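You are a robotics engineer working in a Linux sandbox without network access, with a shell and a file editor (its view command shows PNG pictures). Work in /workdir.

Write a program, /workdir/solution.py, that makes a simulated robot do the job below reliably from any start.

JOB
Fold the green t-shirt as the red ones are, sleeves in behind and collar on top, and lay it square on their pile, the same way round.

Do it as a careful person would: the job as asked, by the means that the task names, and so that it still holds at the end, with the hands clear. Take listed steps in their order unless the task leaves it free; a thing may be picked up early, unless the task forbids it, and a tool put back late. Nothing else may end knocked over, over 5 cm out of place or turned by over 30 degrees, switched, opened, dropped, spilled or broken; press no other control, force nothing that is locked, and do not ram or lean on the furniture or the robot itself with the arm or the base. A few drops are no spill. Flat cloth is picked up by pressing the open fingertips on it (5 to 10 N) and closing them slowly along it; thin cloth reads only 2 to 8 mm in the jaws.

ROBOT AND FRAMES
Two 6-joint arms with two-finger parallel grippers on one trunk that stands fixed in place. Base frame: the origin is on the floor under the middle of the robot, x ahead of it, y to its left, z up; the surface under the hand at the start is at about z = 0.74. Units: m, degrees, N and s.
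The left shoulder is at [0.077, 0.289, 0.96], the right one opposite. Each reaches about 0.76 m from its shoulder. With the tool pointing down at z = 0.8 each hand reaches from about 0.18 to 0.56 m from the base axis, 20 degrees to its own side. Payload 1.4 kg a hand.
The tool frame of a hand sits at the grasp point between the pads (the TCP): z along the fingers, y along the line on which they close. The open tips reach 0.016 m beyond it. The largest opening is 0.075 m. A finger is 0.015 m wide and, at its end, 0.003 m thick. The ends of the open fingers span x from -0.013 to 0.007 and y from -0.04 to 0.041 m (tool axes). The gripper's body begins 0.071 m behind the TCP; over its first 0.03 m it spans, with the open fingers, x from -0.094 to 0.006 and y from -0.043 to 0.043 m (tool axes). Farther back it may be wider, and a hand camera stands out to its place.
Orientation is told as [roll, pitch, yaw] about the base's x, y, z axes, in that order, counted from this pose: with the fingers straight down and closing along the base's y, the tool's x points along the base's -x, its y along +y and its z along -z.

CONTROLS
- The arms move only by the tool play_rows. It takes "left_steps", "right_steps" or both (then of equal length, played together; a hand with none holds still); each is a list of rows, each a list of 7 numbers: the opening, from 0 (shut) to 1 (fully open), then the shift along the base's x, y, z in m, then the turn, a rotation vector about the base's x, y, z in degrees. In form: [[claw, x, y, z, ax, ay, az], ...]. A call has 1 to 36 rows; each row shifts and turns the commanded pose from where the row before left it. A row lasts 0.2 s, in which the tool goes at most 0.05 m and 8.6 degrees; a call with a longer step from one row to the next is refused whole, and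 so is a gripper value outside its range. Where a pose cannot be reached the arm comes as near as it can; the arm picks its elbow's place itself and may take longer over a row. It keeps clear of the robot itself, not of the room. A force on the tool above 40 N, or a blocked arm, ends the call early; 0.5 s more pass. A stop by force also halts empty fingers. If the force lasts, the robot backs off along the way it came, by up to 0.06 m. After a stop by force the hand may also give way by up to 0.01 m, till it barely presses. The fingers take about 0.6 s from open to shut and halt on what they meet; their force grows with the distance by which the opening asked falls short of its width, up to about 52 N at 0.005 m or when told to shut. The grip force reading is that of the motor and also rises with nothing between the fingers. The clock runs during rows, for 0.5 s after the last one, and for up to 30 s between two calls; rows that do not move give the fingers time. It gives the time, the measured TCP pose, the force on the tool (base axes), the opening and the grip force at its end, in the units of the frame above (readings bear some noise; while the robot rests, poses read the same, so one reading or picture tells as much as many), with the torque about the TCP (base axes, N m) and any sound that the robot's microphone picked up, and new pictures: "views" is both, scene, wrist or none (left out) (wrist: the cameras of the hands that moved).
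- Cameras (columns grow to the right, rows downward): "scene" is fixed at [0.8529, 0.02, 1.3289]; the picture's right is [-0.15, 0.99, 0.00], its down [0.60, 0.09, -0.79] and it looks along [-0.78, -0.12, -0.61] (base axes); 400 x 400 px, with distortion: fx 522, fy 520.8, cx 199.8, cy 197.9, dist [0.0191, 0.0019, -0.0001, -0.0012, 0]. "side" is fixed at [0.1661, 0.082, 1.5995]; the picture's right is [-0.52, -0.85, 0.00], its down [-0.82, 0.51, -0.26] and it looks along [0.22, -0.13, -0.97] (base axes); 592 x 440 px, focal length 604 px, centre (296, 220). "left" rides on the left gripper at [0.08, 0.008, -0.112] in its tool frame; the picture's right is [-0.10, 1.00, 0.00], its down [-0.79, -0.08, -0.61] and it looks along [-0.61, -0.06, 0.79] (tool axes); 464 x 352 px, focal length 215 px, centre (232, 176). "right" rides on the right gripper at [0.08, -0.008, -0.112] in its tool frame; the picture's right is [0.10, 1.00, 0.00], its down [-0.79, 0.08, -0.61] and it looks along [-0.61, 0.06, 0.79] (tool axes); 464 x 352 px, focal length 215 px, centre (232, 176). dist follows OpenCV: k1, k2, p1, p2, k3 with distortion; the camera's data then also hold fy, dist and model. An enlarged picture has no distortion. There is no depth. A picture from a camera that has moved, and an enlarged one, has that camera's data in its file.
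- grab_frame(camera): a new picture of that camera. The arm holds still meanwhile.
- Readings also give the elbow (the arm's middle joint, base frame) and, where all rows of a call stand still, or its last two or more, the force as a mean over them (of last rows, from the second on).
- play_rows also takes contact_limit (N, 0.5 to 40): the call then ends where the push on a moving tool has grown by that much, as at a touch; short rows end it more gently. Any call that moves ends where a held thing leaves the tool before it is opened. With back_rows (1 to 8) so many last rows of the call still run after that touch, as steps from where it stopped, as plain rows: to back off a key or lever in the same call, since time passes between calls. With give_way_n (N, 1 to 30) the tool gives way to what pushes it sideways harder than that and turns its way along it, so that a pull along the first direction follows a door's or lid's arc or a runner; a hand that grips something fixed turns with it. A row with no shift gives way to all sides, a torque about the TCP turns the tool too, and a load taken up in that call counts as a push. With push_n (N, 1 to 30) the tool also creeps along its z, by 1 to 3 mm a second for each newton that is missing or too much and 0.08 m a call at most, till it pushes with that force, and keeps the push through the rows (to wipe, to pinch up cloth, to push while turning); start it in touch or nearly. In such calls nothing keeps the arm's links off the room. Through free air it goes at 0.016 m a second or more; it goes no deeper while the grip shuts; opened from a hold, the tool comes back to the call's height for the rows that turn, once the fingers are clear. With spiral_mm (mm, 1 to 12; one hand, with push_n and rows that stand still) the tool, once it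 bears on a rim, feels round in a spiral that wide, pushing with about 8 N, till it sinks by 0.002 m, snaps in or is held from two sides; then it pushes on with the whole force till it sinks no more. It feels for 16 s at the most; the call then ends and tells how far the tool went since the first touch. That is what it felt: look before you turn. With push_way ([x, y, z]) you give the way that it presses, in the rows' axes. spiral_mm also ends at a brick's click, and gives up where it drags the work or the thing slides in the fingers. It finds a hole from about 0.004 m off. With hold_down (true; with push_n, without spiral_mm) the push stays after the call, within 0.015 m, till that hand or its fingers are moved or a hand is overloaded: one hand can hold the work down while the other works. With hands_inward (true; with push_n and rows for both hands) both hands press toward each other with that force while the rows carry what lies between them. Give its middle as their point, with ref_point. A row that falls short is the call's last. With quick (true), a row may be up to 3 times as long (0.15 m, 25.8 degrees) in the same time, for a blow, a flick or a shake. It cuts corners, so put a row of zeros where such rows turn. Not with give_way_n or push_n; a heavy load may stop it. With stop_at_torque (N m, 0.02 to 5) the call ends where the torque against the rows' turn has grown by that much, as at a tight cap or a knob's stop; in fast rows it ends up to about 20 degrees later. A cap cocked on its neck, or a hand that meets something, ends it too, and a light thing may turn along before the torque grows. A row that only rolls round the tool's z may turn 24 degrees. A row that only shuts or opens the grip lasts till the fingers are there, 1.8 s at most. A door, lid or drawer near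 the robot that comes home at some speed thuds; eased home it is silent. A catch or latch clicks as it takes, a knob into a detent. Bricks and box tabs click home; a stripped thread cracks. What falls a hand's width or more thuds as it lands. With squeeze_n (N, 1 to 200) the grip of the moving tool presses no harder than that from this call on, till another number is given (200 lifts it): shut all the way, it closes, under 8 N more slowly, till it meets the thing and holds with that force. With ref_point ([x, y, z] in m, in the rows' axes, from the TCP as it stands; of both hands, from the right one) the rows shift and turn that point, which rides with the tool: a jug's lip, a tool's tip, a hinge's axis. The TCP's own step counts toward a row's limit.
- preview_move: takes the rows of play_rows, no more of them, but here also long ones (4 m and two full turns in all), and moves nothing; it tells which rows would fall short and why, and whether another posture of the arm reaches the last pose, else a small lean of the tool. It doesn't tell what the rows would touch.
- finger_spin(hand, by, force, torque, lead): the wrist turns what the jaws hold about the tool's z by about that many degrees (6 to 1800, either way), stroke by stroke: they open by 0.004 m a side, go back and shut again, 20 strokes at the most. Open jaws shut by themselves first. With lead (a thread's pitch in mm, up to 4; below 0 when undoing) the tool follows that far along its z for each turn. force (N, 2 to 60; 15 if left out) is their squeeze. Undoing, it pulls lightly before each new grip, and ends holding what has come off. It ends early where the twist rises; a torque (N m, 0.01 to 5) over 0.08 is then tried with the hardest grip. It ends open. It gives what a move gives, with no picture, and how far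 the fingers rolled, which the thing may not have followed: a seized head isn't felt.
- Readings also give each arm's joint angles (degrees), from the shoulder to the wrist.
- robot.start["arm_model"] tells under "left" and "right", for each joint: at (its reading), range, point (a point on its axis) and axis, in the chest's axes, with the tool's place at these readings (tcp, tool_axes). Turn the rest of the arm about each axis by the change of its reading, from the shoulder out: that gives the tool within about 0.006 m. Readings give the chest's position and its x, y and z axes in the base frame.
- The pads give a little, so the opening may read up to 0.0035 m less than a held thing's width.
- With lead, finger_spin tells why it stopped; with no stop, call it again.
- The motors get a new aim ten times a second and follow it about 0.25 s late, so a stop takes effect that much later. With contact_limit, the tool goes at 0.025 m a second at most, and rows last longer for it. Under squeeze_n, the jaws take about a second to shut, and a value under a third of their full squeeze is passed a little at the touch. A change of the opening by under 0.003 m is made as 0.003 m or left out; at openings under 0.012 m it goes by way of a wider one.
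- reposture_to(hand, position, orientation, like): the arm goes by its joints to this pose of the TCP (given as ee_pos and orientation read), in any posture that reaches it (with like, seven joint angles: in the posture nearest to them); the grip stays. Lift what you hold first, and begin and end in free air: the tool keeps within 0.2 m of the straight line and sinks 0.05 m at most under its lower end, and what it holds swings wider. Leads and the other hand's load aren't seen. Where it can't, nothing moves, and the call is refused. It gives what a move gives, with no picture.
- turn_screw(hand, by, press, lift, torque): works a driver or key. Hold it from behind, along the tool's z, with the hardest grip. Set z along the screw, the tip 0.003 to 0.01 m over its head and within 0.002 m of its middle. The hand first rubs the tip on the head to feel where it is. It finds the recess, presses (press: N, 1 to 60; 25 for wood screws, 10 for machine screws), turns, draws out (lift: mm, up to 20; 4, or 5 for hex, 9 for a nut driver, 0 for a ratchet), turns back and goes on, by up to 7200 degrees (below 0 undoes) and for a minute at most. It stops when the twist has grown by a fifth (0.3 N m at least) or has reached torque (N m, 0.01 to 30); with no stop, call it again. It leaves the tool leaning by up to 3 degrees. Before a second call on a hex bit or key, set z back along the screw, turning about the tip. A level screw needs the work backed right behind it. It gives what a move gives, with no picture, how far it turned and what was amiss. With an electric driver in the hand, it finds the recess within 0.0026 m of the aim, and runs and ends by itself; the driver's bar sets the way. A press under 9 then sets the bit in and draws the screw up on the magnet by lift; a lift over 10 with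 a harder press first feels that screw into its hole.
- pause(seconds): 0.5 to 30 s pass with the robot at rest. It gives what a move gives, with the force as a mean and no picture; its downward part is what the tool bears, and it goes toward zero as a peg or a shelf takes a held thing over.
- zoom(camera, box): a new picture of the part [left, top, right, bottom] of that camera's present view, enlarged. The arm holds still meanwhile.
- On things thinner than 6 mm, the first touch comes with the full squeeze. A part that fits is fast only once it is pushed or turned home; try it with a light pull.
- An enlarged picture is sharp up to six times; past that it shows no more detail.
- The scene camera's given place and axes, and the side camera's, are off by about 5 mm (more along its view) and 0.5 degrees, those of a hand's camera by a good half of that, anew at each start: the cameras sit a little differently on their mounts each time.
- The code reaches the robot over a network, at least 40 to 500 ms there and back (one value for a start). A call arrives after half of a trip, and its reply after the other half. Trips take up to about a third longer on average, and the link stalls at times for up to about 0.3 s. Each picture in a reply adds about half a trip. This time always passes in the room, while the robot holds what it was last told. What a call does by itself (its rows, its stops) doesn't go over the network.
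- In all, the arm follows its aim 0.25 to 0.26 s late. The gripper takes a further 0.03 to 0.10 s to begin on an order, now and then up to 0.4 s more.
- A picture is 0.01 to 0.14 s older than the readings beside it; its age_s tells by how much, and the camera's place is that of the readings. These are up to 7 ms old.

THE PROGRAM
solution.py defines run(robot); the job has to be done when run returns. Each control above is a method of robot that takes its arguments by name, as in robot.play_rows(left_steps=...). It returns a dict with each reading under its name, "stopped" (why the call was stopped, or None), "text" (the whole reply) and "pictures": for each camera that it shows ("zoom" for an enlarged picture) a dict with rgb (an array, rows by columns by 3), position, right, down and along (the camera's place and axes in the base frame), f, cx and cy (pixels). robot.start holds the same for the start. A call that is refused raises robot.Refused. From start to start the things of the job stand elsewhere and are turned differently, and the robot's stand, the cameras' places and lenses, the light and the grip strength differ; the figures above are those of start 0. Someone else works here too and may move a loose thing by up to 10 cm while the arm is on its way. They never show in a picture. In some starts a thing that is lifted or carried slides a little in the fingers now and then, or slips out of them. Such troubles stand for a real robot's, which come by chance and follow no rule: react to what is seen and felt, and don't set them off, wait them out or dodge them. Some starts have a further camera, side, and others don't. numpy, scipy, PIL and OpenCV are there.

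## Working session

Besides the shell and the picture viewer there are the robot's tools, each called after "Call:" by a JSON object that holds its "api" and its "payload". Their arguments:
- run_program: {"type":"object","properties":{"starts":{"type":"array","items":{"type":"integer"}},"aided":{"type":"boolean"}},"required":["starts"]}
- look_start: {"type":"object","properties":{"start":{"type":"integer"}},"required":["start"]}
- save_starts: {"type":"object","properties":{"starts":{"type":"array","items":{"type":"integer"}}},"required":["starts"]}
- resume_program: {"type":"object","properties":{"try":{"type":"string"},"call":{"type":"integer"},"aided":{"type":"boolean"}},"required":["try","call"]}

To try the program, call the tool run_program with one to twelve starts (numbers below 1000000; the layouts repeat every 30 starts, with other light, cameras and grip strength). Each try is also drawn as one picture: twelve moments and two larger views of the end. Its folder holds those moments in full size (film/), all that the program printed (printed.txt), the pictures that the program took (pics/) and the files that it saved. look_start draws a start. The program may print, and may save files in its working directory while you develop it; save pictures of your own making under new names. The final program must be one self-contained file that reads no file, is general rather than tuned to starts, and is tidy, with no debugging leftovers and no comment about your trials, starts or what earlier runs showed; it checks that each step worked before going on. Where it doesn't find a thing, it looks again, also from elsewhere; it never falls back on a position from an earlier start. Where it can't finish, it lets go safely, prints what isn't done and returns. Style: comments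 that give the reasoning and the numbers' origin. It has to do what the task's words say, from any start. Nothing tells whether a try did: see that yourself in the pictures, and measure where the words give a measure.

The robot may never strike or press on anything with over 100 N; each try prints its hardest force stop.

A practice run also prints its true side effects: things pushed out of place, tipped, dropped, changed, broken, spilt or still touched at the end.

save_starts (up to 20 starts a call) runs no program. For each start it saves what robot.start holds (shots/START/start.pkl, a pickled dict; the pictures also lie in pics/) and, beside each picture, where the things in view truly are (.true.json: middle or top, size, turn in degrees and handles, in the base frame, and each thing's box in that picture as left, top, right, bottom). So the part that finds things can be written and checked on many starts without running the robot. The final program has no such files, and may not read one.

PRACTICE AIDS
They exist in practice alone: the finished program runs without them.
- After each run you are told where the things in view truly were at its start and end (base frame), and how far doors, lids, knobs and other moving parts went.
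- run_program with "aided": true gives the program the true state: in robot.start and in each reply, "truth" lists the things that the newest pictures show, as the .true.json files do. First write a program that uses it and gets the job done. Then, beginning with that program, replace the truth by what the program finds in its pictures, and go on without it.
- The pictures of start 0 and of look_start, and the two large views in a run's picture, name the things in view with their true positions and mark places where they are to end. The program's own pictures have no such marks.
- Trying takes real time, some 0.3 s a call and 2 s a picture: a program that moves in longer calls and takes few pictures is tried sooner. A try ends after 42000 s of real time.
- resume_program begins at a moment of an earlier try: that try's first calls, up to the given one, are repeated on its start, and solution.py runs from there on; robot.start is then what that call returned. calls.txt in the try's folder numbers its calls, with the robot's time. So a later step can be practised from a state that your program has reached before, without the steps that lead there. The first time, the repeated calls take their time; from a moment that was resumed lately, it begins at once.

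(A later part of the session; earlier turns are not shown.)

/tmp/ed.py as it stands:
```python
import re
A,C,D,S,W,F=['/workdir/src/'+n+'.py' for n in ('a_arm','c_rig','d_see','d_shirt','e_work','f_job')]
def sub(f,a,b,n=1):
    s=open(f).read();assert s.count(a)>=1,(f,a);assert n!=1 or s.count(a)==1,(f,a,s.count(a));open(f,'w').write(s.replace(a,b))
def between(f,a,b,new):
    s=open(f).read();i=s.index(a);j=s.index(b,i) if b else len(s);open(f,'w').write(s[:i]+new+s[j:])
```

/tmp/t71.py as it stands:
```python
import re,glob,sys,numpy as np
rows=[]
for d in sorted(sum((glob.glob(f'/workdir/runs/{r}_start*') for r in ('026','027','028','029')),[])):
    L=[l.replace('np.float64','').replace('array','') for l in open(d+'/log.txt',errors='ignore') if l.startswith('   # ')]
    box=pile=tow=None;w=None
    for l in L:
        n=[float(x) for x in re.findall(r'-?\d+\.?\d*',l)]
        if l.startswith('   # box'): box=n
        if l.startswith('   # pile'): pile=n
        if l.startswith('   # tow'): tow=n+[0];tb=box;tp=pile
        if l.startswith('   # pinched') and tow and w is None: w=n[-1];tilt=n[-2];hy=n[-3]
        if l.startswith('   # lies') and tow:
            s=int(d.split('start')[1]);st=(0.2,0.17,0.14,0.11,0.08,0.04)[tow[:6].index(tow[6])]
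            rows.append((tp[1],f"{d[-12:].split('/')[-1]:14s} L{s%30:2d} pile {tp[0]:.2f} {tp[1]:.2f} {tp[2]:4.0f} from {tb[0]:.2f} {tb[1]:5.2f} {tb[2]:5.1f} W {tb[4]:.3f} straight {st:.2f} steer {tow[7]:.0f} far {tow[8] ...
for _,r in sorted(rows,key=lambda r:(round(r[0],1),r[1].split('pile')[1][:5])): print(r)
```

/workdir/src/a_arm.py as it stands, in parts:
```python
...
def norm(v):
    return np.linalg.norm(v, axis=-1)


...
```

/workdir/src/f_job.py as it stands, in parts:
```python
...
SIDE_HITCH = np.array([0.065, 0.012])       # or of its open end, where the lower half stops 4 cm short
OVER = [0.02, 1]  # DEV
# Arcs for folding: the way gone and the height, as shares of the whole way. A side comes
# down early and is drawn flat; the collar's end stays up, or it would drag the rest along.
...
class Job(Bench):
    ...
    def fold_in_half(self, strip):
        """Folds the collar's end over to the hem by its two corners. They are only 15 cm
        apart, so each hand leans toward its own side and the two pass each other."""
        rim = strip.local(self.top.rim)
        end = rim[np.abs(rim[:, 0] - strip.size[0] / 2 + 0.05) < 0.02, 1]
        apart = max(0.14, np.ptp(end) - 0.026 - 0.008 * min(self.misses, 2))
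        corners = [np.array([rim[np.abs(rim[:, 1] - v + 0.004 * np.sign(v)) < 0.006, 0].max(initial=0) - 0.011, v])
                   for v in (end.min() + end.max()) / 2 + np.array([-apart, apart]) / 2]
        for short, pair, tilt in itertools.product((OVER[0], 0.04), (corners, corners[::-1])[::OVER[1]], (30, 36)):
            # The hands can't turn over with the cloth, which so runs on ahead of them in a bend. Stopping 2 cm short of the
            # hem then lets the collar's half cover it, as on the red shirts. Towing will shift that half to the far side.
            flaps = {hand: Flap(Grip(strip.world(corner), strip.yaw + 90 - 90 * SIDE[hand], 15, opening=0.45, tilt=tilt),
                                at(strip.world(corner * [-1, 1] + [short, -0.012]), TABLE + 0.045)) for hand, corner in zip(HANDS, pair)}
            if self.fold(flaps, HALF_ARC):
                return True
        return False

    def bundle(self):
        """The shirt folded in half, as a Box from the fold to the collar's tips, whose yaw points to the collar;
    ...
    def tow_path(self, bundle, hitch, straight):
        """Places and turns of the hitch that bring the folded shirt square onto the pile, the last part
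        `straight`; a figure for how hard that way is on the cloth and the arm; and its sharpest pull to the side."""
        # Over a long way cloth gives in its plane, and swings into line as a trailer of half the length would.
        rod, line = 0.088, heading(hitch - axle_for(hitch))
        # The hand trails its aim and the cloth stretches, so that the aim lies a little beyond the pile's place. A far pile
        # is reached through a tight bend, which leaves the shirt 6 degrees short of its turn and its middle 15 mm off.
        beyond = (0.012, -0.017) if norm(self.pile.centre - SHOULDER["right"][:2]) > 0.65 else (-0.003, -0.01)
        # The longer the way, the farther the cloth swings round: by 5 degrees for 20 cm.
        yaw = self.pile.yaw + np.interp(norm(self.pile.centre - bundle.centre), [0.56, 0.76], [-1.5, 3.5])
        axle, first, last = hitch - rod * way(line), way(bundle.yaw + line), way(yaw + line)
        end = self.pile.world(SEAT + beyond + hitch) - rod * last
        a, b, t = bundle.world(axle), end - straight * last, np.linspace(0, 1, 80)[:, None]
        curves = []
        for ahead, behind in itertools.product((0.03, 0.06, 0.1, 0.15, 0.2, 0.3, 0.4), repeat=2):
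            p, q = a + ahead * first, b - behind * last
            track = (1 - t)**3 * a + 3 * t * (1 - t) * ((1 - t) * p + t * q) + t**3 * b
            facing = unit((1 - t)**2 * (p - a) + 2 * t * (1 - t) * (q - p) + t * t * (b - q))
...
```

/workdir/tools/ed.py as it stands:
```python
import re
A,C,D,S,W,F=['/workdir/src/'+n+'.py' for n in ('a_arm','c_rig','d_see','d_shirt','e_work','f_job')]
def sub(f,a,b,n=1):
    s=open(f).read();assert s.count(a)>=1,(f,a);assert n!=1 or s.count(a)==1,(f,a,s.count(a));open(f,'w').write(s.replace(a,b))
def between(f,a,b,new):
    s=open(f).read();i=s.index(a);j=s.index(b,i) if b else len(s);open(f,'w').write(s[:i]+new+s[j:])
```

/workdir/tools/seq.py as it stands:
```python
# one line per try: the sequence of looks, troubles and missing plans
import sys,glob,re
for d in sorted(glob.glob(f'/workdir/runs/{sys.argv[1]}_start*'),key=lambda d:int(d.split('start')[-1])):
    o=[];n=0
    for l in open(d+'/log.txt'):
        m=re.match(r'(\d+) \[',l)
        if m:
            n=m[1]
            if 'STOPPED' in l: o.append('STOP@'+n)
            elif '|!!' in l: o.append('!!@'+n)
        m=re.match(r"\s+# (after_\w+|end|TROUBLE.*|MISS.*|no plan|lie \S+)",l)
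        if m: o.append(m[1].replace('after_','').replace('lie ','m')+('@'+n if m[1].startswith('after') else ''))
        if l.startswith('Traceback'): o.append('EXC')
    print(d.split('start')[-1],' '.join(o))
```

```bash
cd /workdir; sed -i "s/('026','027','028','029')/('028','029','030')/" /tmp/t71.py; python3 /tmp/t71.py; python3 tools/seq.py 029 | cut -c1-400
```

```text
030_start186   L 6 pile 0.35 -0.68    1 from 0.34  0.09  84.0 W 0.191 straight 0.20 steer 20 far 0.54 w 0.0070 hy   -6 -> u  0.006 v  0.004 yaw   3.7 L 0.226 W 0.189
030_start184   L 4 pile 0.36 -0.68    1 from 0.34  0.09  98.0 W 0.186 straight 0.20 steer 18 far 0.55 w 0.0077 hy    8 -> u  0.009 v  0.006 yaw   7.4 L 0.227 W 0.187
029_start188   L 8 pile 0.40 -0.68    0 from 0.34  0.07  86.5 W 0.197 straight 0.20 steer 24 far 0.62 w 0.0076 hy   -3 -> u -0.005 v  0.002 yaw   0.4 L 0.207 W 0.196
030_start203   L23 pile 0.41 -0.72    1 from 0.33  0.04  92.3 W 0.191 straight 0.20 steer 21 far 0.62 w 0.0075 hy    2 -> u  0.010 v -0.006 yaw   1.0 L 0.216 W 0.189
030_start194   L14 pile 0.45 -0.68    1 from 0.34  0.09  96.0 W 0.191 straight 0.20 steer 22 far 0.65 w 0.0079 hy    6 -> u -0.002 v -0.007 yaw   2.6 L 0.220 W 0.196
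030_start207   L27 pile 0.45 -0.72    1 from 0.33  0.04  88.6 W 0.210 straight 0.20 steer 22 far 0.64 w 0.0065 hy   -1 -> u -0.003 v -0.002 yaw   3.1 L 0.206 W 0.193
030_start212   L 2 pile 0.50 -0.72    1 from 0.39  0.05  87.3 W 0.187 straight 0.17 steer 24 far 0.68 w 0.0083 hy   -3 -> u  0.010 v -0.018 yaw  -2.4 L 0.225 W 0.191
030_start242   L 2 pile 0.50 -0.73    1 from 0.39  0.04  90.0 W 0.198 straight 0.20 steer 22 far 0.67 w 0.0079 hy    0 -> u  0.006 v -0.006 yaw   1.7 L 0.220 W 0.192
029_start182   L 2 pile 0.51 -0.73    2 from 0.39  0.03  90.1 W 0.188 straight 0.11 steer 22 far 0.68 w 0.0069 hy    0 -> u  0.003 v -0.020 yaw  -7.1 L 0.205 W 0.184
029_start250   L10 pile 0.12 -0.59  -45 from 0.50 -0.06  57.2 W 0.196 straight 0.20 steer 28 far 0.52 w 0.0062 hy  -33 -> u  0.000 v -0.010 yaw  -7.8 L 0.215 W 0.200
030_start191   L11 pile 0.35 -0.58    0 from 0.35  0.12  96.1 W 0.190 straight 0.20 steer 21 far 0.56 w 0.0079 hy    6 -> u  0.001 v -0.001 yaw   2.2 L 0.221 W 0.194
030_start199   L19 pile 0.35 -0.63    1 from 0.34  0.15  91.8 W 0.197 straight 0.20 steer 19 far 0.55 w 0.0070 hy    2 -> u -0.004 v  0.000 yaw   0.6 L 0.224 W 0.192
028_start155   L 5 pile 0.36 -0.58    2 from 0.34  0.11  91.4 W 0.186 straight 0.20 steer 25 far 0.54 w 0.0076 hy    1 -> u  0.003 v  0.004 yaw   1.9 L 0.214 W 0.186
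030_start193   L13 pile 0.41 -0.58    2 from 0.35  0.14  92.8 W 0.184 straight 0.20 steer 25 far 0.61 w 0.0065 hy    3 -> u -0.005 v  0.002 yaw   1.9 L 0.223 W 0.181
030_start197   L17 pile 0.45 -0.57    0 from 0.34  0.12  90.6 W 0.191 straight 0.20 steer 28 far 0.65 w 0.0076 hy    1 -> u  0.003 v  0.002 yaw   4.7 L 0.220 W 0.181
028_start151   L 1 pile 0.35 -0.48    0 from 0.35  0.09  91.0 W 0.189 straight 0.20 steer 31 far 0.54 w 0.0076 hy    1 -> u  0.004 v -0.007 yaw  -3.2 L 0.222 W 0.186
028_start151   L 1 pile 0.35 -0.48    2 from 0.34  0.10  89.8 W 0.194 straight 0.20 steer 27 far 0.51 w 0.0073 hy    0 -> u  0.007 v -0.003 yaw   1.3 L 0.223 W 0.193
029_start181   L 1 pile 0.35 -0.48    0 from 0.34  0.12  90.3 W 0.196 straight 0.20 steer 28 far 0.54 w 0.0073 hy    0 -> u -0.003 v -0.006 yaw  -4.4 L 0.210 W 0.193
029_start202   L22 pile 0.35 -0.48    0 from 0.35  0.11  90.1 W 0.197 straight 0.20 steer 28 far 0.54 w 0.0070 hy    0 -> u -0.004 v  0.002 yaw   0.5 L 0.211 W 0.193
028_start146   L26 pile 0.36 -0.53    1 from 0.34  0.11  92.4 W 0.190 straight 0.20 steer 27 far 0.54 w 0.0082 hy    2 -> u  0.007 v  0.001 yaw   0.4 L 0.213 W 0.193
029_start187   L 7 pile 0.40 -0.53    0 from 0.34  0.13  81.7 W 0.184 straight 0.20 steer 33 far 0.59 w 0.0081 hy   -8 -> u -0.008 v -0.018 yaw  -7.0 L 0.203 W 0.180
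028_start153   L 3 pile 0.40 -0.43    1 from 0.34  0.13  94.4 W 0.187 straight 0.17 steer 32 far 0.57 w 0.0072 hy    4 -> u -0.001 v -0.005 yaw  -1.2 L 0.207 W 0.189
029_start180   L 0 pile 0.40 -0.43    1 from 0.33  0.14  79.4 W 0.191 straight 0.20 steer 39 far 0.58 w 0.0084 hy  -11 -> u -0.009 v  0.002 yaw   5.7 L 0.204 W 0.189
029_start183   L 3 pile 0.40 -0.43    0 from 0.35  0.15  92.0 W 0.184 straight 0.20 steer 31 far 0.57 w 0.0079 hy    2 -> u -0.004 v -0.007 yaw  -1.4 L 0.220 W 0.183
029_start209   L29 pile 0.40 -0.43    0 from 0.35  0.15  90.6 W 0.189 straight 0.20 steer 35 far 0.59 w 0.0070 hy    1 -> u -0.010 v -0.007 yaw   1.8 L 0.208 W 0.188
029_start209   L29 pile 0.40 -0.43    1 from 0.34  0.15  91.8 W 0.188 straight 0.20 steer 35 far 0.59 w 0.0072 hy    2 -> u -0.012 v -0.010 yaw  -0.2 L 0.211 W 0.185
028_start144   L24 pile 0.41 -0.43    1 from 0.35  0.12  92.3 W 0.188 straight 0.20 steer 30 far 0.55 w 0.0078 hy    2 -> u  0.001 v -0.003 yaw   2.8 L 0.222 W 0.189
028_start150   L 0 pile 0.41 -0.43    2 from 0.34  0.11  90.5 W 0.180 straight 0.20 steer 40 far 0.60 w 0.0068 hy    1 -> u  0.002 v -0.002 yaw   1.5 L 0.215 W 0.189
028_start162   L12 pile 0.41 -0.42    0 from 0.35  0.14  95.3 W 0.188 straight 0.20 steer 34 far 0.59 w 0.0078 hy    5 -> u -0.002 v -0.003 yaw   0.9 L 0.207 W 0.194
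029_start192   L12 pile 0.41 -0.42    1 from 0.35  0.16  91.7 W 0.184 straight 0.20 steer 34 far 0.60 w 0.0086 hy    2 -> u -0.003 v  0.003 yaw  -0.1 L 0.218 W 0.183
028_start136   L16 pile 0.72 -0.09   47 from 0.47  0.20  73.8 W 0.190 straight 0.04 steer 45 far 0.75 w 0.0081 hy   11 -> u -0.014 v  0.009 yaw   9.5 L 0.229 W 0.188
029_start196   L16 pile 0.72 -0.09   45 from 0.44  0.23  72.0 W 0.192 straight 0.11 steer 49 far 0.75 w 0.0050 hy    8 -> u -0.014 v  0.006 yaw   7.6 L 0.211 W 0.201
030_start226   L16 pile 0.72 -0.09   46 from 0.45  0.23  70.7 W 0.186 straight 0.14 steer 55 far 0.75 w 0.0090 hy   13 -> u -0.008 v  0.016 yaw  10.2 L 0.230 W 0.193
180 start@88 m0.28 spread@115 m0.72 hem@130 m1.35 side@145 m0.75 over@162 m0.49 strip@179 half@196 pile@214 nudge@223 nudge@232 m0.35 STOP@237 spread@263 m0.31 spread@291 m0.62 hem@311 m0.49 no plan no plan hem@325 m0.57 no plan spread@354 m0.66 side@370 m0.52 over@385 m0.62 strip@402 m0.41
181 start@88 m0.28 spread@115 m0.69 hem@130 m1.39 side@145 m1.18 over@161 m0.87 strip@178 half@195 pile@213 nudge@222
182 start@92 m0.27 spread@124 m0.68 hem@144 m0.75 side@159 m0.79 over@177 m0.9 strip@202 no plan half@219 pile@237 nudge@247 m0.36 spread@289 m0.1 TROUBLE the shirt lies out of reach spread@313 m0.14 TROUBLE the shirt lies out of reach spread@337 m0.16 TROUBLE the shirt lies out of reach spread@361 m0.15 TROUBLE the shirt lies out of reach
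183 start@90 m0.28 spread@117 m0.67 hem@133 m1.25 side@148 m1.36 over@164 m0.91 strip@182 no plan no plan half@200 pile@221
187 start@88 m0.28 spread@114 m0.72 no plan !!@125 TROUBLE an arm was held up on its way hem@134 m1.04 side@149 m0.97 over@165 m0.89 strip@182 half@199 pile@214 nudge@226 nudge@238
188 start@88 m0.28 spread@120 m0.55 hem@135 m0.89 side@150 m1.24 over@166 m0.89 strip@183 half@200 pile@218
192 start@88 m0.3 spread@114 m0.7 hem@136 m1.12 side@156 m1.34 over@177 m0.89 strip@194 no plan no plan half@211 pile@226
196 start@88 m0.28 spread@127 m0.67 sleeves@152 m0.43 hem@172 m0.88 no plan no plan hem@191 m0.78 no plan no plan spread@228 m0.76 no plan no plan sleeves@254 m0.82 no plan spread@293 m0.83 no plan no plan no plan spread@331 m0.8 no plan spread@368 m0.45 sleeves@393 m0.76 hem@413 m1.02 side@428 m0.99 over@444 m0.86 no plan no plan strip@458 strip@473 no plan no plan no plan half@490 no plan across
202 start@88 m0.27 spread@114 m0.63 hem@129 m1.28 side@144 m1.22 over@160 m0.86 strip@177 half@194 pile@212
209 start@88 m0.27 spread@115 m0.67 hem@135 m1.14 side@150 m1.25 over@166 m0.89 strip@183 half@200 pile@218 nudge@227 m0.37 spread@254 m0.88 side@269 m1.06 over@285 m0.84 strip@302 half@319 pile@334 nudge@343 m0.37
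220 start@92 m0.3 spread@124 m0.77 sleeves@144 m0.79 hem@160 m0.39 hem@176 m0.62 no plan no plan spread@208 m0.63 side@229 m0.78 side@251 m0.9 no plan side@272 m0.91 side@292 m0.62 hem@306 m0.47 no plan spread@339 m0.74 no plan no plan no plan spread@373 m0.82
250 start@92 m0.32 spread@123 m0.3 spread@155 m0.58 no plan no plan no plan spread@186 m0.85 hem@202 m0.64 side@217 m1.07 over@233 m0.69 no plan no plan no plan strip@247 no plan strip@262 no plan half@279 pile@300 nudge@312 m0.35 spread@342 m0.46 side@363 m0.9
```

```bash
cd /workdir; python3 - <<'E'
exec(open('/workdir/tools/ed.py').read())
sub(F,"OVER = [0.02, 1]  # DEV\n","")
sub(F,"""        apart = max(0.14, np.ptp(end) - 0.026 - 0.008 * min(self.misses, 2))
        corners = [np.array([rim[np.abs(rim[:, 1] - v + 0.004 * np.sign(v)) < 0.006, 0].max(initial=0) - 0.011, v])
                   for v in (end.min() + end.max()) / 2 + np.array([-apart, apart]) / 2]
        for short, pair, tilt in itertools.product((OVER[0], 0.04), (corners, corners[::-1])[::OVER[1]], (30, 36)):
""","""        # After a miss the fingers go farther into the cloth, and the hands change corners.
        inset = 0.004 * min(self.misses, 2)
        apart = max(0.14, np.ptp(end) - 0.026 - 2 * inset)
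        corners = [np.array([rim[np.abs(rim[:, 1] - v + 0.004 * np.sign(v)) < 0.006, 0].max(initial=0) - 0.011 - inset, v])
                   for v in (end.min() + end.max()) / 2 + np.array([apart, -apart]) / 2 * (-1)**self.misses]
        for short, pair, tilt in itertools.product((0.02, 0.04), (corners, corners[::-1]), (30, 36)):
""")
sub(F,"""        # is reached through a tight bend, which leaves the shirt 6 degrees short of its turn and its middle 15 mm off.
        beyond = (0.012, -0.017) if""","""        # is reached through a tight bend, which leaves the shirt short of its turn and its middle 3 cm behind.
        beyond = (0.022, -0.027) if""")
sub(F,"""        # The longer the way, the farther the cloth swings round: by 5 degrees for 20 cm.
        yaw = self.pile.yaw + np.interp(norm(self.pile.centre - bundle.centre), [0.56, 0.76], [-1.5, 3.5])""",
"""        # The longer the way, the farther the cloth swings round: by 3.5 degrees for 20 cm.
        yaw = self.pile.yaw + np.interp(norm(self.pile.centre - bundle.centre), [0.56, 0.76], [-2.5, 1])""")
E
grep -n "trace(\|snap(\|tag\b\|DEV" src/*.py | cut -c1-170; cat tools/mock.py
```

```text
src/c_rig.py:121:            trace("moving", camera, stir(before["rgb"], picture["rgb"]))
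src/c_rig.py:163:            trace("reset", hand, self.posture(hand) - q)
src/e_work.py:86:        trace("room", count, rig.shift, vars(self.table), vars(self.pile), views=views, x=rig.calibration.x, table=self.table, pile=self.pile)
src/e_work.py:123:                trace("touch", hand, spot.xy, spot.tilt, miss)
src/e_work.py:140:    def look(self, xy, hands=HANDS, z=TABLE + 0.003, tag="look", whole=True):
src/e_work.py:142:        return self.take_in(self.views_of(xy[self.table.depth(xy) > -0.05], hands), z, tag, whole)
src/e_work.py:144:    def take_in(self, views, z, tag="look", whole=True):
src/e_work.py:153:        trace(tag, len(views), round(top.area, 4), views=views, outline=top.outline, z=z, tips={h: self.rig.tip(h) for h in HANDS}, lines=[self.pile.cor
src/e_work.py:209:        trace("hover", drifts, {h: rig.lag(h) for h in spots}, views=list(views.values()), marks=[s.xy for s in spots.values()], outline=self.top.outlin
src/e_work.py:233:        trace("pinched", {h: (rig.tip(h), s.xy, round(s.yaw), float(s.tilt), float(rig.width(h))) for h, s in spots.items()})
src/f_job.py:166:            trace("site", name, self.sites[name].centre, self.sites[name].yaw, round(short, 3))
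src/f_job.py:193:            trace("stretch", round(told, 3), round(got, 3), [float(rig.width(h)) for h in HANDS])
src/f_job.py:211:            trace("lane", lane.centre, lane.yaw, {h: round(r, 2) for h, r in lane.runs.items()})
src/f_job.py:223:        trace("no plan", points)
src/f_job.py:281:            top = self.look(area(ground), ["left"] if held else HANDS, tag="trail", whole=not held)
src/f_job.py:296:                trace("MISS", miss)
src/f_job.py:331:            trace("side", round(bad, 2), hem, grip.xy, span)
src/f_job.py:355:        trace("turn_over?", round(lie.print_shows(), 4), [round(float(f.share), 2) for f in fits.values()], round(span, 3), points)
src/f_job.py:378:            trace("no plan", {h: g.xy for h, g in grips.items()})
src/f_job.py:385:        trace("folded", {h: (self.rig.tip(h), flaps[h].end, float(self.rig.width(h))) for h in spots})
src/f_job.py:386:        snap(self.rig, "fold", ("scene", "side") + tuple(spots))
src/f_job.py:398:        trace("near fold", round(offset, 3), round(offset + 0.4 * slope, 3), "rough", round(rough, 4))
src/f_job.py:432:        trace("hem corner", corner)
src/f_job.py:453:        trace("box", box.centre, round(box.yaw, 1), box.size, "out", round(-box.depth(top.rim).min(), 3), "in", round(box.depth(top.rim).max(), 3), "crea
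src/f_job.py:508:        trace("pile", vars(self.pile), views=views, outline=self.pile.corners(), z=PILE_FACE)
src/f_job.py:556:            trace("tow", [round(path[2]) for path in paths], round(effort), round(steer), norm(places - SHOULDER["right"][:2]).max().round(2))
src/f_job.py:569:            trace("no plan", grip.xy)
src/f_job.py:573:        snap(self.rig, "tow", ("side", "right"))
src/f_job.py:588:                trace("across", pull, round(turn))
src/f_job.py:621:                trace("nudge", hitch, pull, "expect", self.pile.local(after.centre), round(wrap(after.yaw - self.pile.yaw), 1))
src/f_job.py:634:        trace("lies", self.pile.local(bundle.centre), round(wrap(bundle.yaw - self.pile.yaw), 1), bundle.size, "askew", self.askew(bundle).max().round(3)
src/f_job.py:673:            top = self.take_in(self.look_at_pile(), PILE_TOP + 0.013, tag="after_" + last)
src/f_job.py:683:        return self.look(area(Box(site.world(middle), site.yaw, size)), z=TABLE + z, tag="after_" + last)
src/f_job.py:697:            trace("fault", self.undone)
src/f_job.py:716:        trace("lie", round(lie.merit, 2), round(lie.yaw), round(top.area, 3))
src/f_job.py:735:        if overdue(job): break  # DEV
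src/f_job.py:741:            trace("MISS", miss)
src/f_job.py:746:            trace("TROUBLE", trouble)
src/f_job.py:751:    trace("END", job.undone)
# kinematic stand-in for the robot: catches crashes, refused rows and unreachable poses. usage: mock.py room_id
import sys,os,shutil
src=open('/workdir/solution.py').read()
D='/tmp/mock'+sys.argv[1];os.makedirs(D,exist_ok=True);shutil.rmtree(D);os.makedirs(D);os.chdir(D)
exec(compile(src,'/workdir/solution.py','exec'))
Calibration.SAG=0;Calibration.fit=lambda s,v:([s.place(x) for x in v],1000)[1]
LAY={'0':((0.41,-0.431),0,(0.44,0.03)),'2':((0.51,-0.73),0,(0.47,-0.3)),'9':((0.36,-0.48),0,(0.33,-0.03)),'27':((0.46,-0.73),0,(0.48,-0.35)),
 '10':((0.126,-0.595),-45,(0.39,-0.32)),'16':((0.725,-0.08),45,(0.45,0.225)),'25':((0.80,-0.15),45,(0.54,0.12)),'20':((0.731,0.41),90,(0.32,0.36))}
class Mock:
    class Refused(Exception): pass
    def __init__(s,lay):
        c,yaw,heap=LAY[lay];s.pile=Box(c,yaw,(0.229,0.189));s.table=Box(s.pile.world([0.185,0.35]),yaw,(0.8,1.12))
        s.g=Grid((0.5,0),1.2,0.003);s.shape=np.array([[.1,0],[.05,.09],[-.04,.11],[-.12,.02],[-.08,-.07],[.04,-.12]])+heap
        s.cmd={h:forward(h,np.array([30,15,85,78,90,30.])) for h in HANDS};s.w={h:0.075 for h in HANDS};s.t=0;s.span=0.5;s.hold={h:0 for h in HANDS};s.paint();s.start=s.reply(HANDS)
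    def paint(s):
        im=np.zeros(s.g.shape+(3,),np.uint8)+np.uint8([120,118,115]);im[s.g.fill(s.table.corners())>0]=(200,160,105)
        im[s.g.fill(s.pile.corners())>0]=(150,55,55);im[s.g.fill(Box(s.pile.world([-.04,0]),s.pile.yaw,(.09,.03)).corners())>0]=(220,220,215)
        im[s.g.fill(s.shape)>0]=(60,92,60)
        if getattr(s,'print_',None) is not None: im[s.g.fill(s.print_)>0]=(220,220,215)
        s.im=im
    def actual(s,h):
        p,R=s.cmd[h];low=(p+R@TIP)[2]-0.01*math.hypot(R[0,2],R[1,2])
        if all(s.hold.values()):
            d=s.cmd[OTHER[h]][0]-p;over=norm(d)-s.span
            if over>0 and inverse(h,p+unit(d)*over/2,R) is not None: p=p+unit(d)*over/2
        return p+[0,0,max(0,TABLE-low)],R
    def pic(s,h):
        p,R=s.actual(h);k=SIDE[h]
        along=unit(R@[-0.61,-0.06*k,0.79]);right=unit(R@[-0.1*k,1,0]);right=unit(right-along*(right@along));down=np.cross(along,right)
        C=p+R@[0.08,0.008*k,-0.112];K=np.array([[215,0,231.5],[0,215,175.5],[0,0,1]]);x,y=s.g.corner-C[:2]
        A=np.array([[0,-s.g.step,x],[-s.g.step,0,y],[0,0,TABLE-C[2]]])
        rgb=cv2.warpPerspective(s.im,K@np.array([right,down,along])@A,(464,352))
        return dict(rgb=rgb,position=C,right=right,down=down,along=along,f=215,cx=232,cy=176)
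    def reply(s,cams=()):
        r=dict(time=s.t,stopped=None,text='',pictures={h:s.pic(h) for h in cams})
        for h in HANDS:
            p,R=s.actual(h);q=inverse(h,p,R)
            r[h+'_ee_pos']=p;r[h+'_joint angles']=np.insert(q,2,0);r[h+'_gripper_width']=s.w[h];r[h+'_ft_force']=[0,0,0]
        return r
    def grab_frame(s,camera): return dict(pictures=s.reply([camera])['pictures'])
    def reposture_to(s,hand,position,orientation,like):
        s.cmd[hand]=(np.array(position),Rotation.from_euler('xyz',orientation,degrees=True).as_matrix()@DOWN);s.t+=2;return s.reply()
    def preview_move(s,**kw): return dict(text='fine')
    def pause(s,seconds): s.t+=seconds;return s.reply()
    def play_rows(s,views='none',quick=False,**kw):
        st={h:np.array(kw[h+'_steps']) for h in HANDS if h+'_steps' in kw};n={len(v) for v in st.values()};assert len(n)==1;n=n.pop();assert 1<=n<=36
        for i in range(n):
            for h,v in st.items():
                r=v[i];m=3 if quick else 1;assert 0<=r[0]<=1 and norm(r[1:4])<=0.05*m and norm(r[4:])<=8.6*m,r
                p,R=s.cmd[h];s.cmd[h]=(p+r[1:4],Rotation.from_rotvec(r[4:],degrees=True).as_matrix()@R)
                q=inverse(h,*s.cmd[h])
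                if q is None or (q<LOW-.01).any() or (q>HIGH+.01).any(): print('!! out of range',h,i,q,s.cmd[h][0]);s.cmd[h]=(p,R)
                if r[0]>0.05: s.w[h]=r[0]*0.075;s.hold[h]=0
                elif s.w[h]>0.004: s.hold[h]=s.cmd[h][0][2]<0.84;s.w[h]=0.003*s.hold[h];s.span=max(0.3,norm(s.cmd['left'][0]-s.cmd['right'][0])+0.05)
                c,rad=body(h,inverse(h,*s.actual(h)))
                if (c[3:,2]-rad[3:]).min()<TABLE-0.005: print('!! low',h,(c[:,2]-rad).round(3))
            g=gap({h:inverse(h,*s.actual(h)) for h in HANDS})
            if g<0.01: (a,ra),(b,rb)=(body(h,inverse(h,*s.actual(h))) for h in HANDS);G=norm(a[:,None]-b)-ra[:,None]-rb;print('!! arms near',round(g,3),_N[0],i,np.unravel_index(G.argmin(),G.shape))
        s.t+=n*0.2+0.6
        return s.reply(list(st) if views!='none' else ())
M=Mock(sys.argv[1])
variant=lambda r:int(os.environ.get('V',0))
_tr=trace
def trace(tag,*a,**d):
    _tr(tag,*a)
    if tag=='pinched': mock_hook(M,a,d);M.paint()
RNG=np.random.default_rng(int(os.environ.get('S',0)));N=float(os.environ.get('N',0))
def mock_hook(M,a,d):
    import inspect
    fr={f.function:f.frame for f in inspect.stack()};J=fr['pinch'].f_locals['self'];M.print_=None
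    def up(b): M.shape=b.world(FLAT);M.print_=Box(b.world(PRINT),0,(.05,.05)).corners()
    def bund(b): M.shape=b.corners();M.print_=Box(b.world([-.04,-.012]),0,(.06,.06)).corners()
    def site(n,uv,yaw): s=J.sites[n];return Box(s.world(uv)+N*RNG.normal(0,.01,2),s.yaw+yaw+N*RNG.normal(0,2),(0,0))
    if 'trail' in fr:
        L=fr['trail'].f_locals;t=Box(L['end'],heading(L['end']-L['high']),(0,0));k=.38 if L['hand']=='right' else .47
        M.shape=t.world(np.array([[0,0],[-.15,.04],[-k+.12,.06],[-k,-0.055],[-k+.1,-.12],[-.1,-.05]]))
    elif 'spread' in fr or 'lay_by_sleeves' in fr: b=site('spread',[.275,-.06],176);M.shape=b.world(np.c_[FLAT[:,0].clip(None,.3),FLAT[:,1]])
    elif 'lay_by_side' in fr: up(site('side',[.175,0.2],-87))
    elif 'lay_by_hem' in fr: up(site('hem',[-.012,0],3))
    elif 'turn_over' in fr: M.b=b=site('over',[.08,.205],-88);M.shape=b.world(np.c_[FLAT[:,0],FLAT[:,1].clip(-0.088)])
    elif 'fold_far_side' in fr:
        M.shape=M.b.world(np.c_[FLAT[:,0],FLAT[:,1].clip(-0.088,0.095)])
        if len(a[0])==1: M.shape=M.b.world([(0,-.088),(0,.152),(.05,.15),(.3,.1),(.4,.095),(.428,.048),(.428,-.048),(.4,-.088)])
    elif 'fold_hem_corner' in fr: M.shape=M.b.world(np.c_[FLAT[:,0],FLAT[:,1].clip(-0.088,0.095)])
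    elif 'fold_in_half' in fr: bund(Box(M.b.world([0.105,0]),M.b.yaw+180,(0.21,0.185)))
    elif 'hand_across' in fr: L=fr['hand_across'].f_locals;bund(trailed(L['bundle'],L['hitch'],L['pull']))
    elif 'onto_pile' in fr: bund(Box(M.pile.world([0,0.015]),M.pile.yaw+7,(.22,.18)))
    elif 'nudge' in fr: bund(Box(M.pile.world([0,0.002]),M.pile.yaw+1,(.22,.18)))
def overdue(job): return len(job.history)>11 or job.history.count('nudge') and len(job.history)>job.history.index('nudge')+1 or job.history[-1:]==['pile'] and _N[0]>700
_plan=Bench.plan
def _why(J,grips,stations):
    r=_plan(J,grips,stations)
    if r or not os.environ.get('WHY'): return r
    out='   # why ';ok={}
    for h,g in grips.items():
        sp=J.spots(h,g);out+=f'{h} {g.xy} depth {J.table.depth(g.xy):.3f} spots {len(sp)} '
        if sp:
            rt=J.route(sp[0],stations[h]);out+=''.join('X' if q is None else '.' for q in rt)+' '
            ok[h]=[(s,[s.above(HOVER),s.above(0),*J.route(s,stations[h])]) for s in sp[:14] if all(q is not None for q in J.route(s,stations[h]))]
    if len(ok)==len(grips) and all(ok.values()):
        if len(ok)==1: o=OTHER[next(iter(ok))];ok[o]=[(ok[OTHER[o]][0][0],[J.idle()[o]]*30)]
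        gs=[([gap({'left':a,'right':b}) for a,b in zip(ra,rb)],sa.yaw,sb.yaw,sa.tilt,sb.tilt) for (sa,ra),(sb,rb) in itertools.product(ok['left'],ok['right'])]
        best=max(gs,key=lambda g:min(g[0]));out+=f'gaps {np.array(best[0])} {np.array(best[1:]).round()}'
    log(out)
Bench.plan=_why
try: run(M)
finally:
    if len(sys.argv)>2: print(open('log.txt').read())
    print('time',M.t,'calls',_N[0],'cpu',time.process_time())
```

```bash
cd /workdir; grep -l EXC runs/02[4-9]_*/printed.txt runs/030_*/printed.txt; grep -ah "Warning" runs/02[6-9]_*/printed.txt runs/030_*/printed.txt | sort | uniq -c | head; grep -ah "# room" runs/02[6-9]_*/log.txt runs/030_*/log.txt | awk '{print $3}' | sort -n | tr '\n' ' '; echo; grep -ah "# TROUBLE\|# MISS" runs/02[6-9]_*/log.txt runs/030_*/log.txt | sort | uniq -c; cat runs/030_start212/printed.txt; python3 -m pyflakes --version; cat tools/ed.py
```

```text
561 602 680 697 719 721 753 755 768 772 784 800 800 823 828 836 847 849 852 853 863 879 890 907 915 934 947 952 952 954 955 968 975 994 1000 1004 1023 1044 1056 1060 1107 1122 1134 1138 1142 1150 1161 1162 1175 1182 1191 1210 1215 1239 1405 1407 1448 1458 1461 1504 
      9    # MISS the cloth isn't where it was seen
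     17    # MISS the fingers missed the cloth
      1    # TROUBLE a hand doesn't get over the cloth
      3    # TROUBLE an arm was held up on its way
      1    # TROUBLE the arms are in each other's way
      4    # TROUBLE the shirt lies out of reach
      8    # TROUBLE the shirt's other end can't be taken
import re
A,C,D,S,W,F=['/workdir/src/'+n+'.py' for n in ('a_arm','c_rig','d_see','d_shirt','e_work','f_job')]
def sub(f,a,b,n=1):
    s=open(f).read();assert s.count(a)>=1,(f,a);assert n!=1 or s.count(a)==1,(f,a,s.count(a));open(f,'w').write(s.replace(a,b))
def between(f,a,b,new):
    s=open(f).read();i=s.index(a);j=s.index(b,i) if b else len(s);open(f,'w').write(s[:i]+new+s[j:])
python3.13: No module named pyflakes
```

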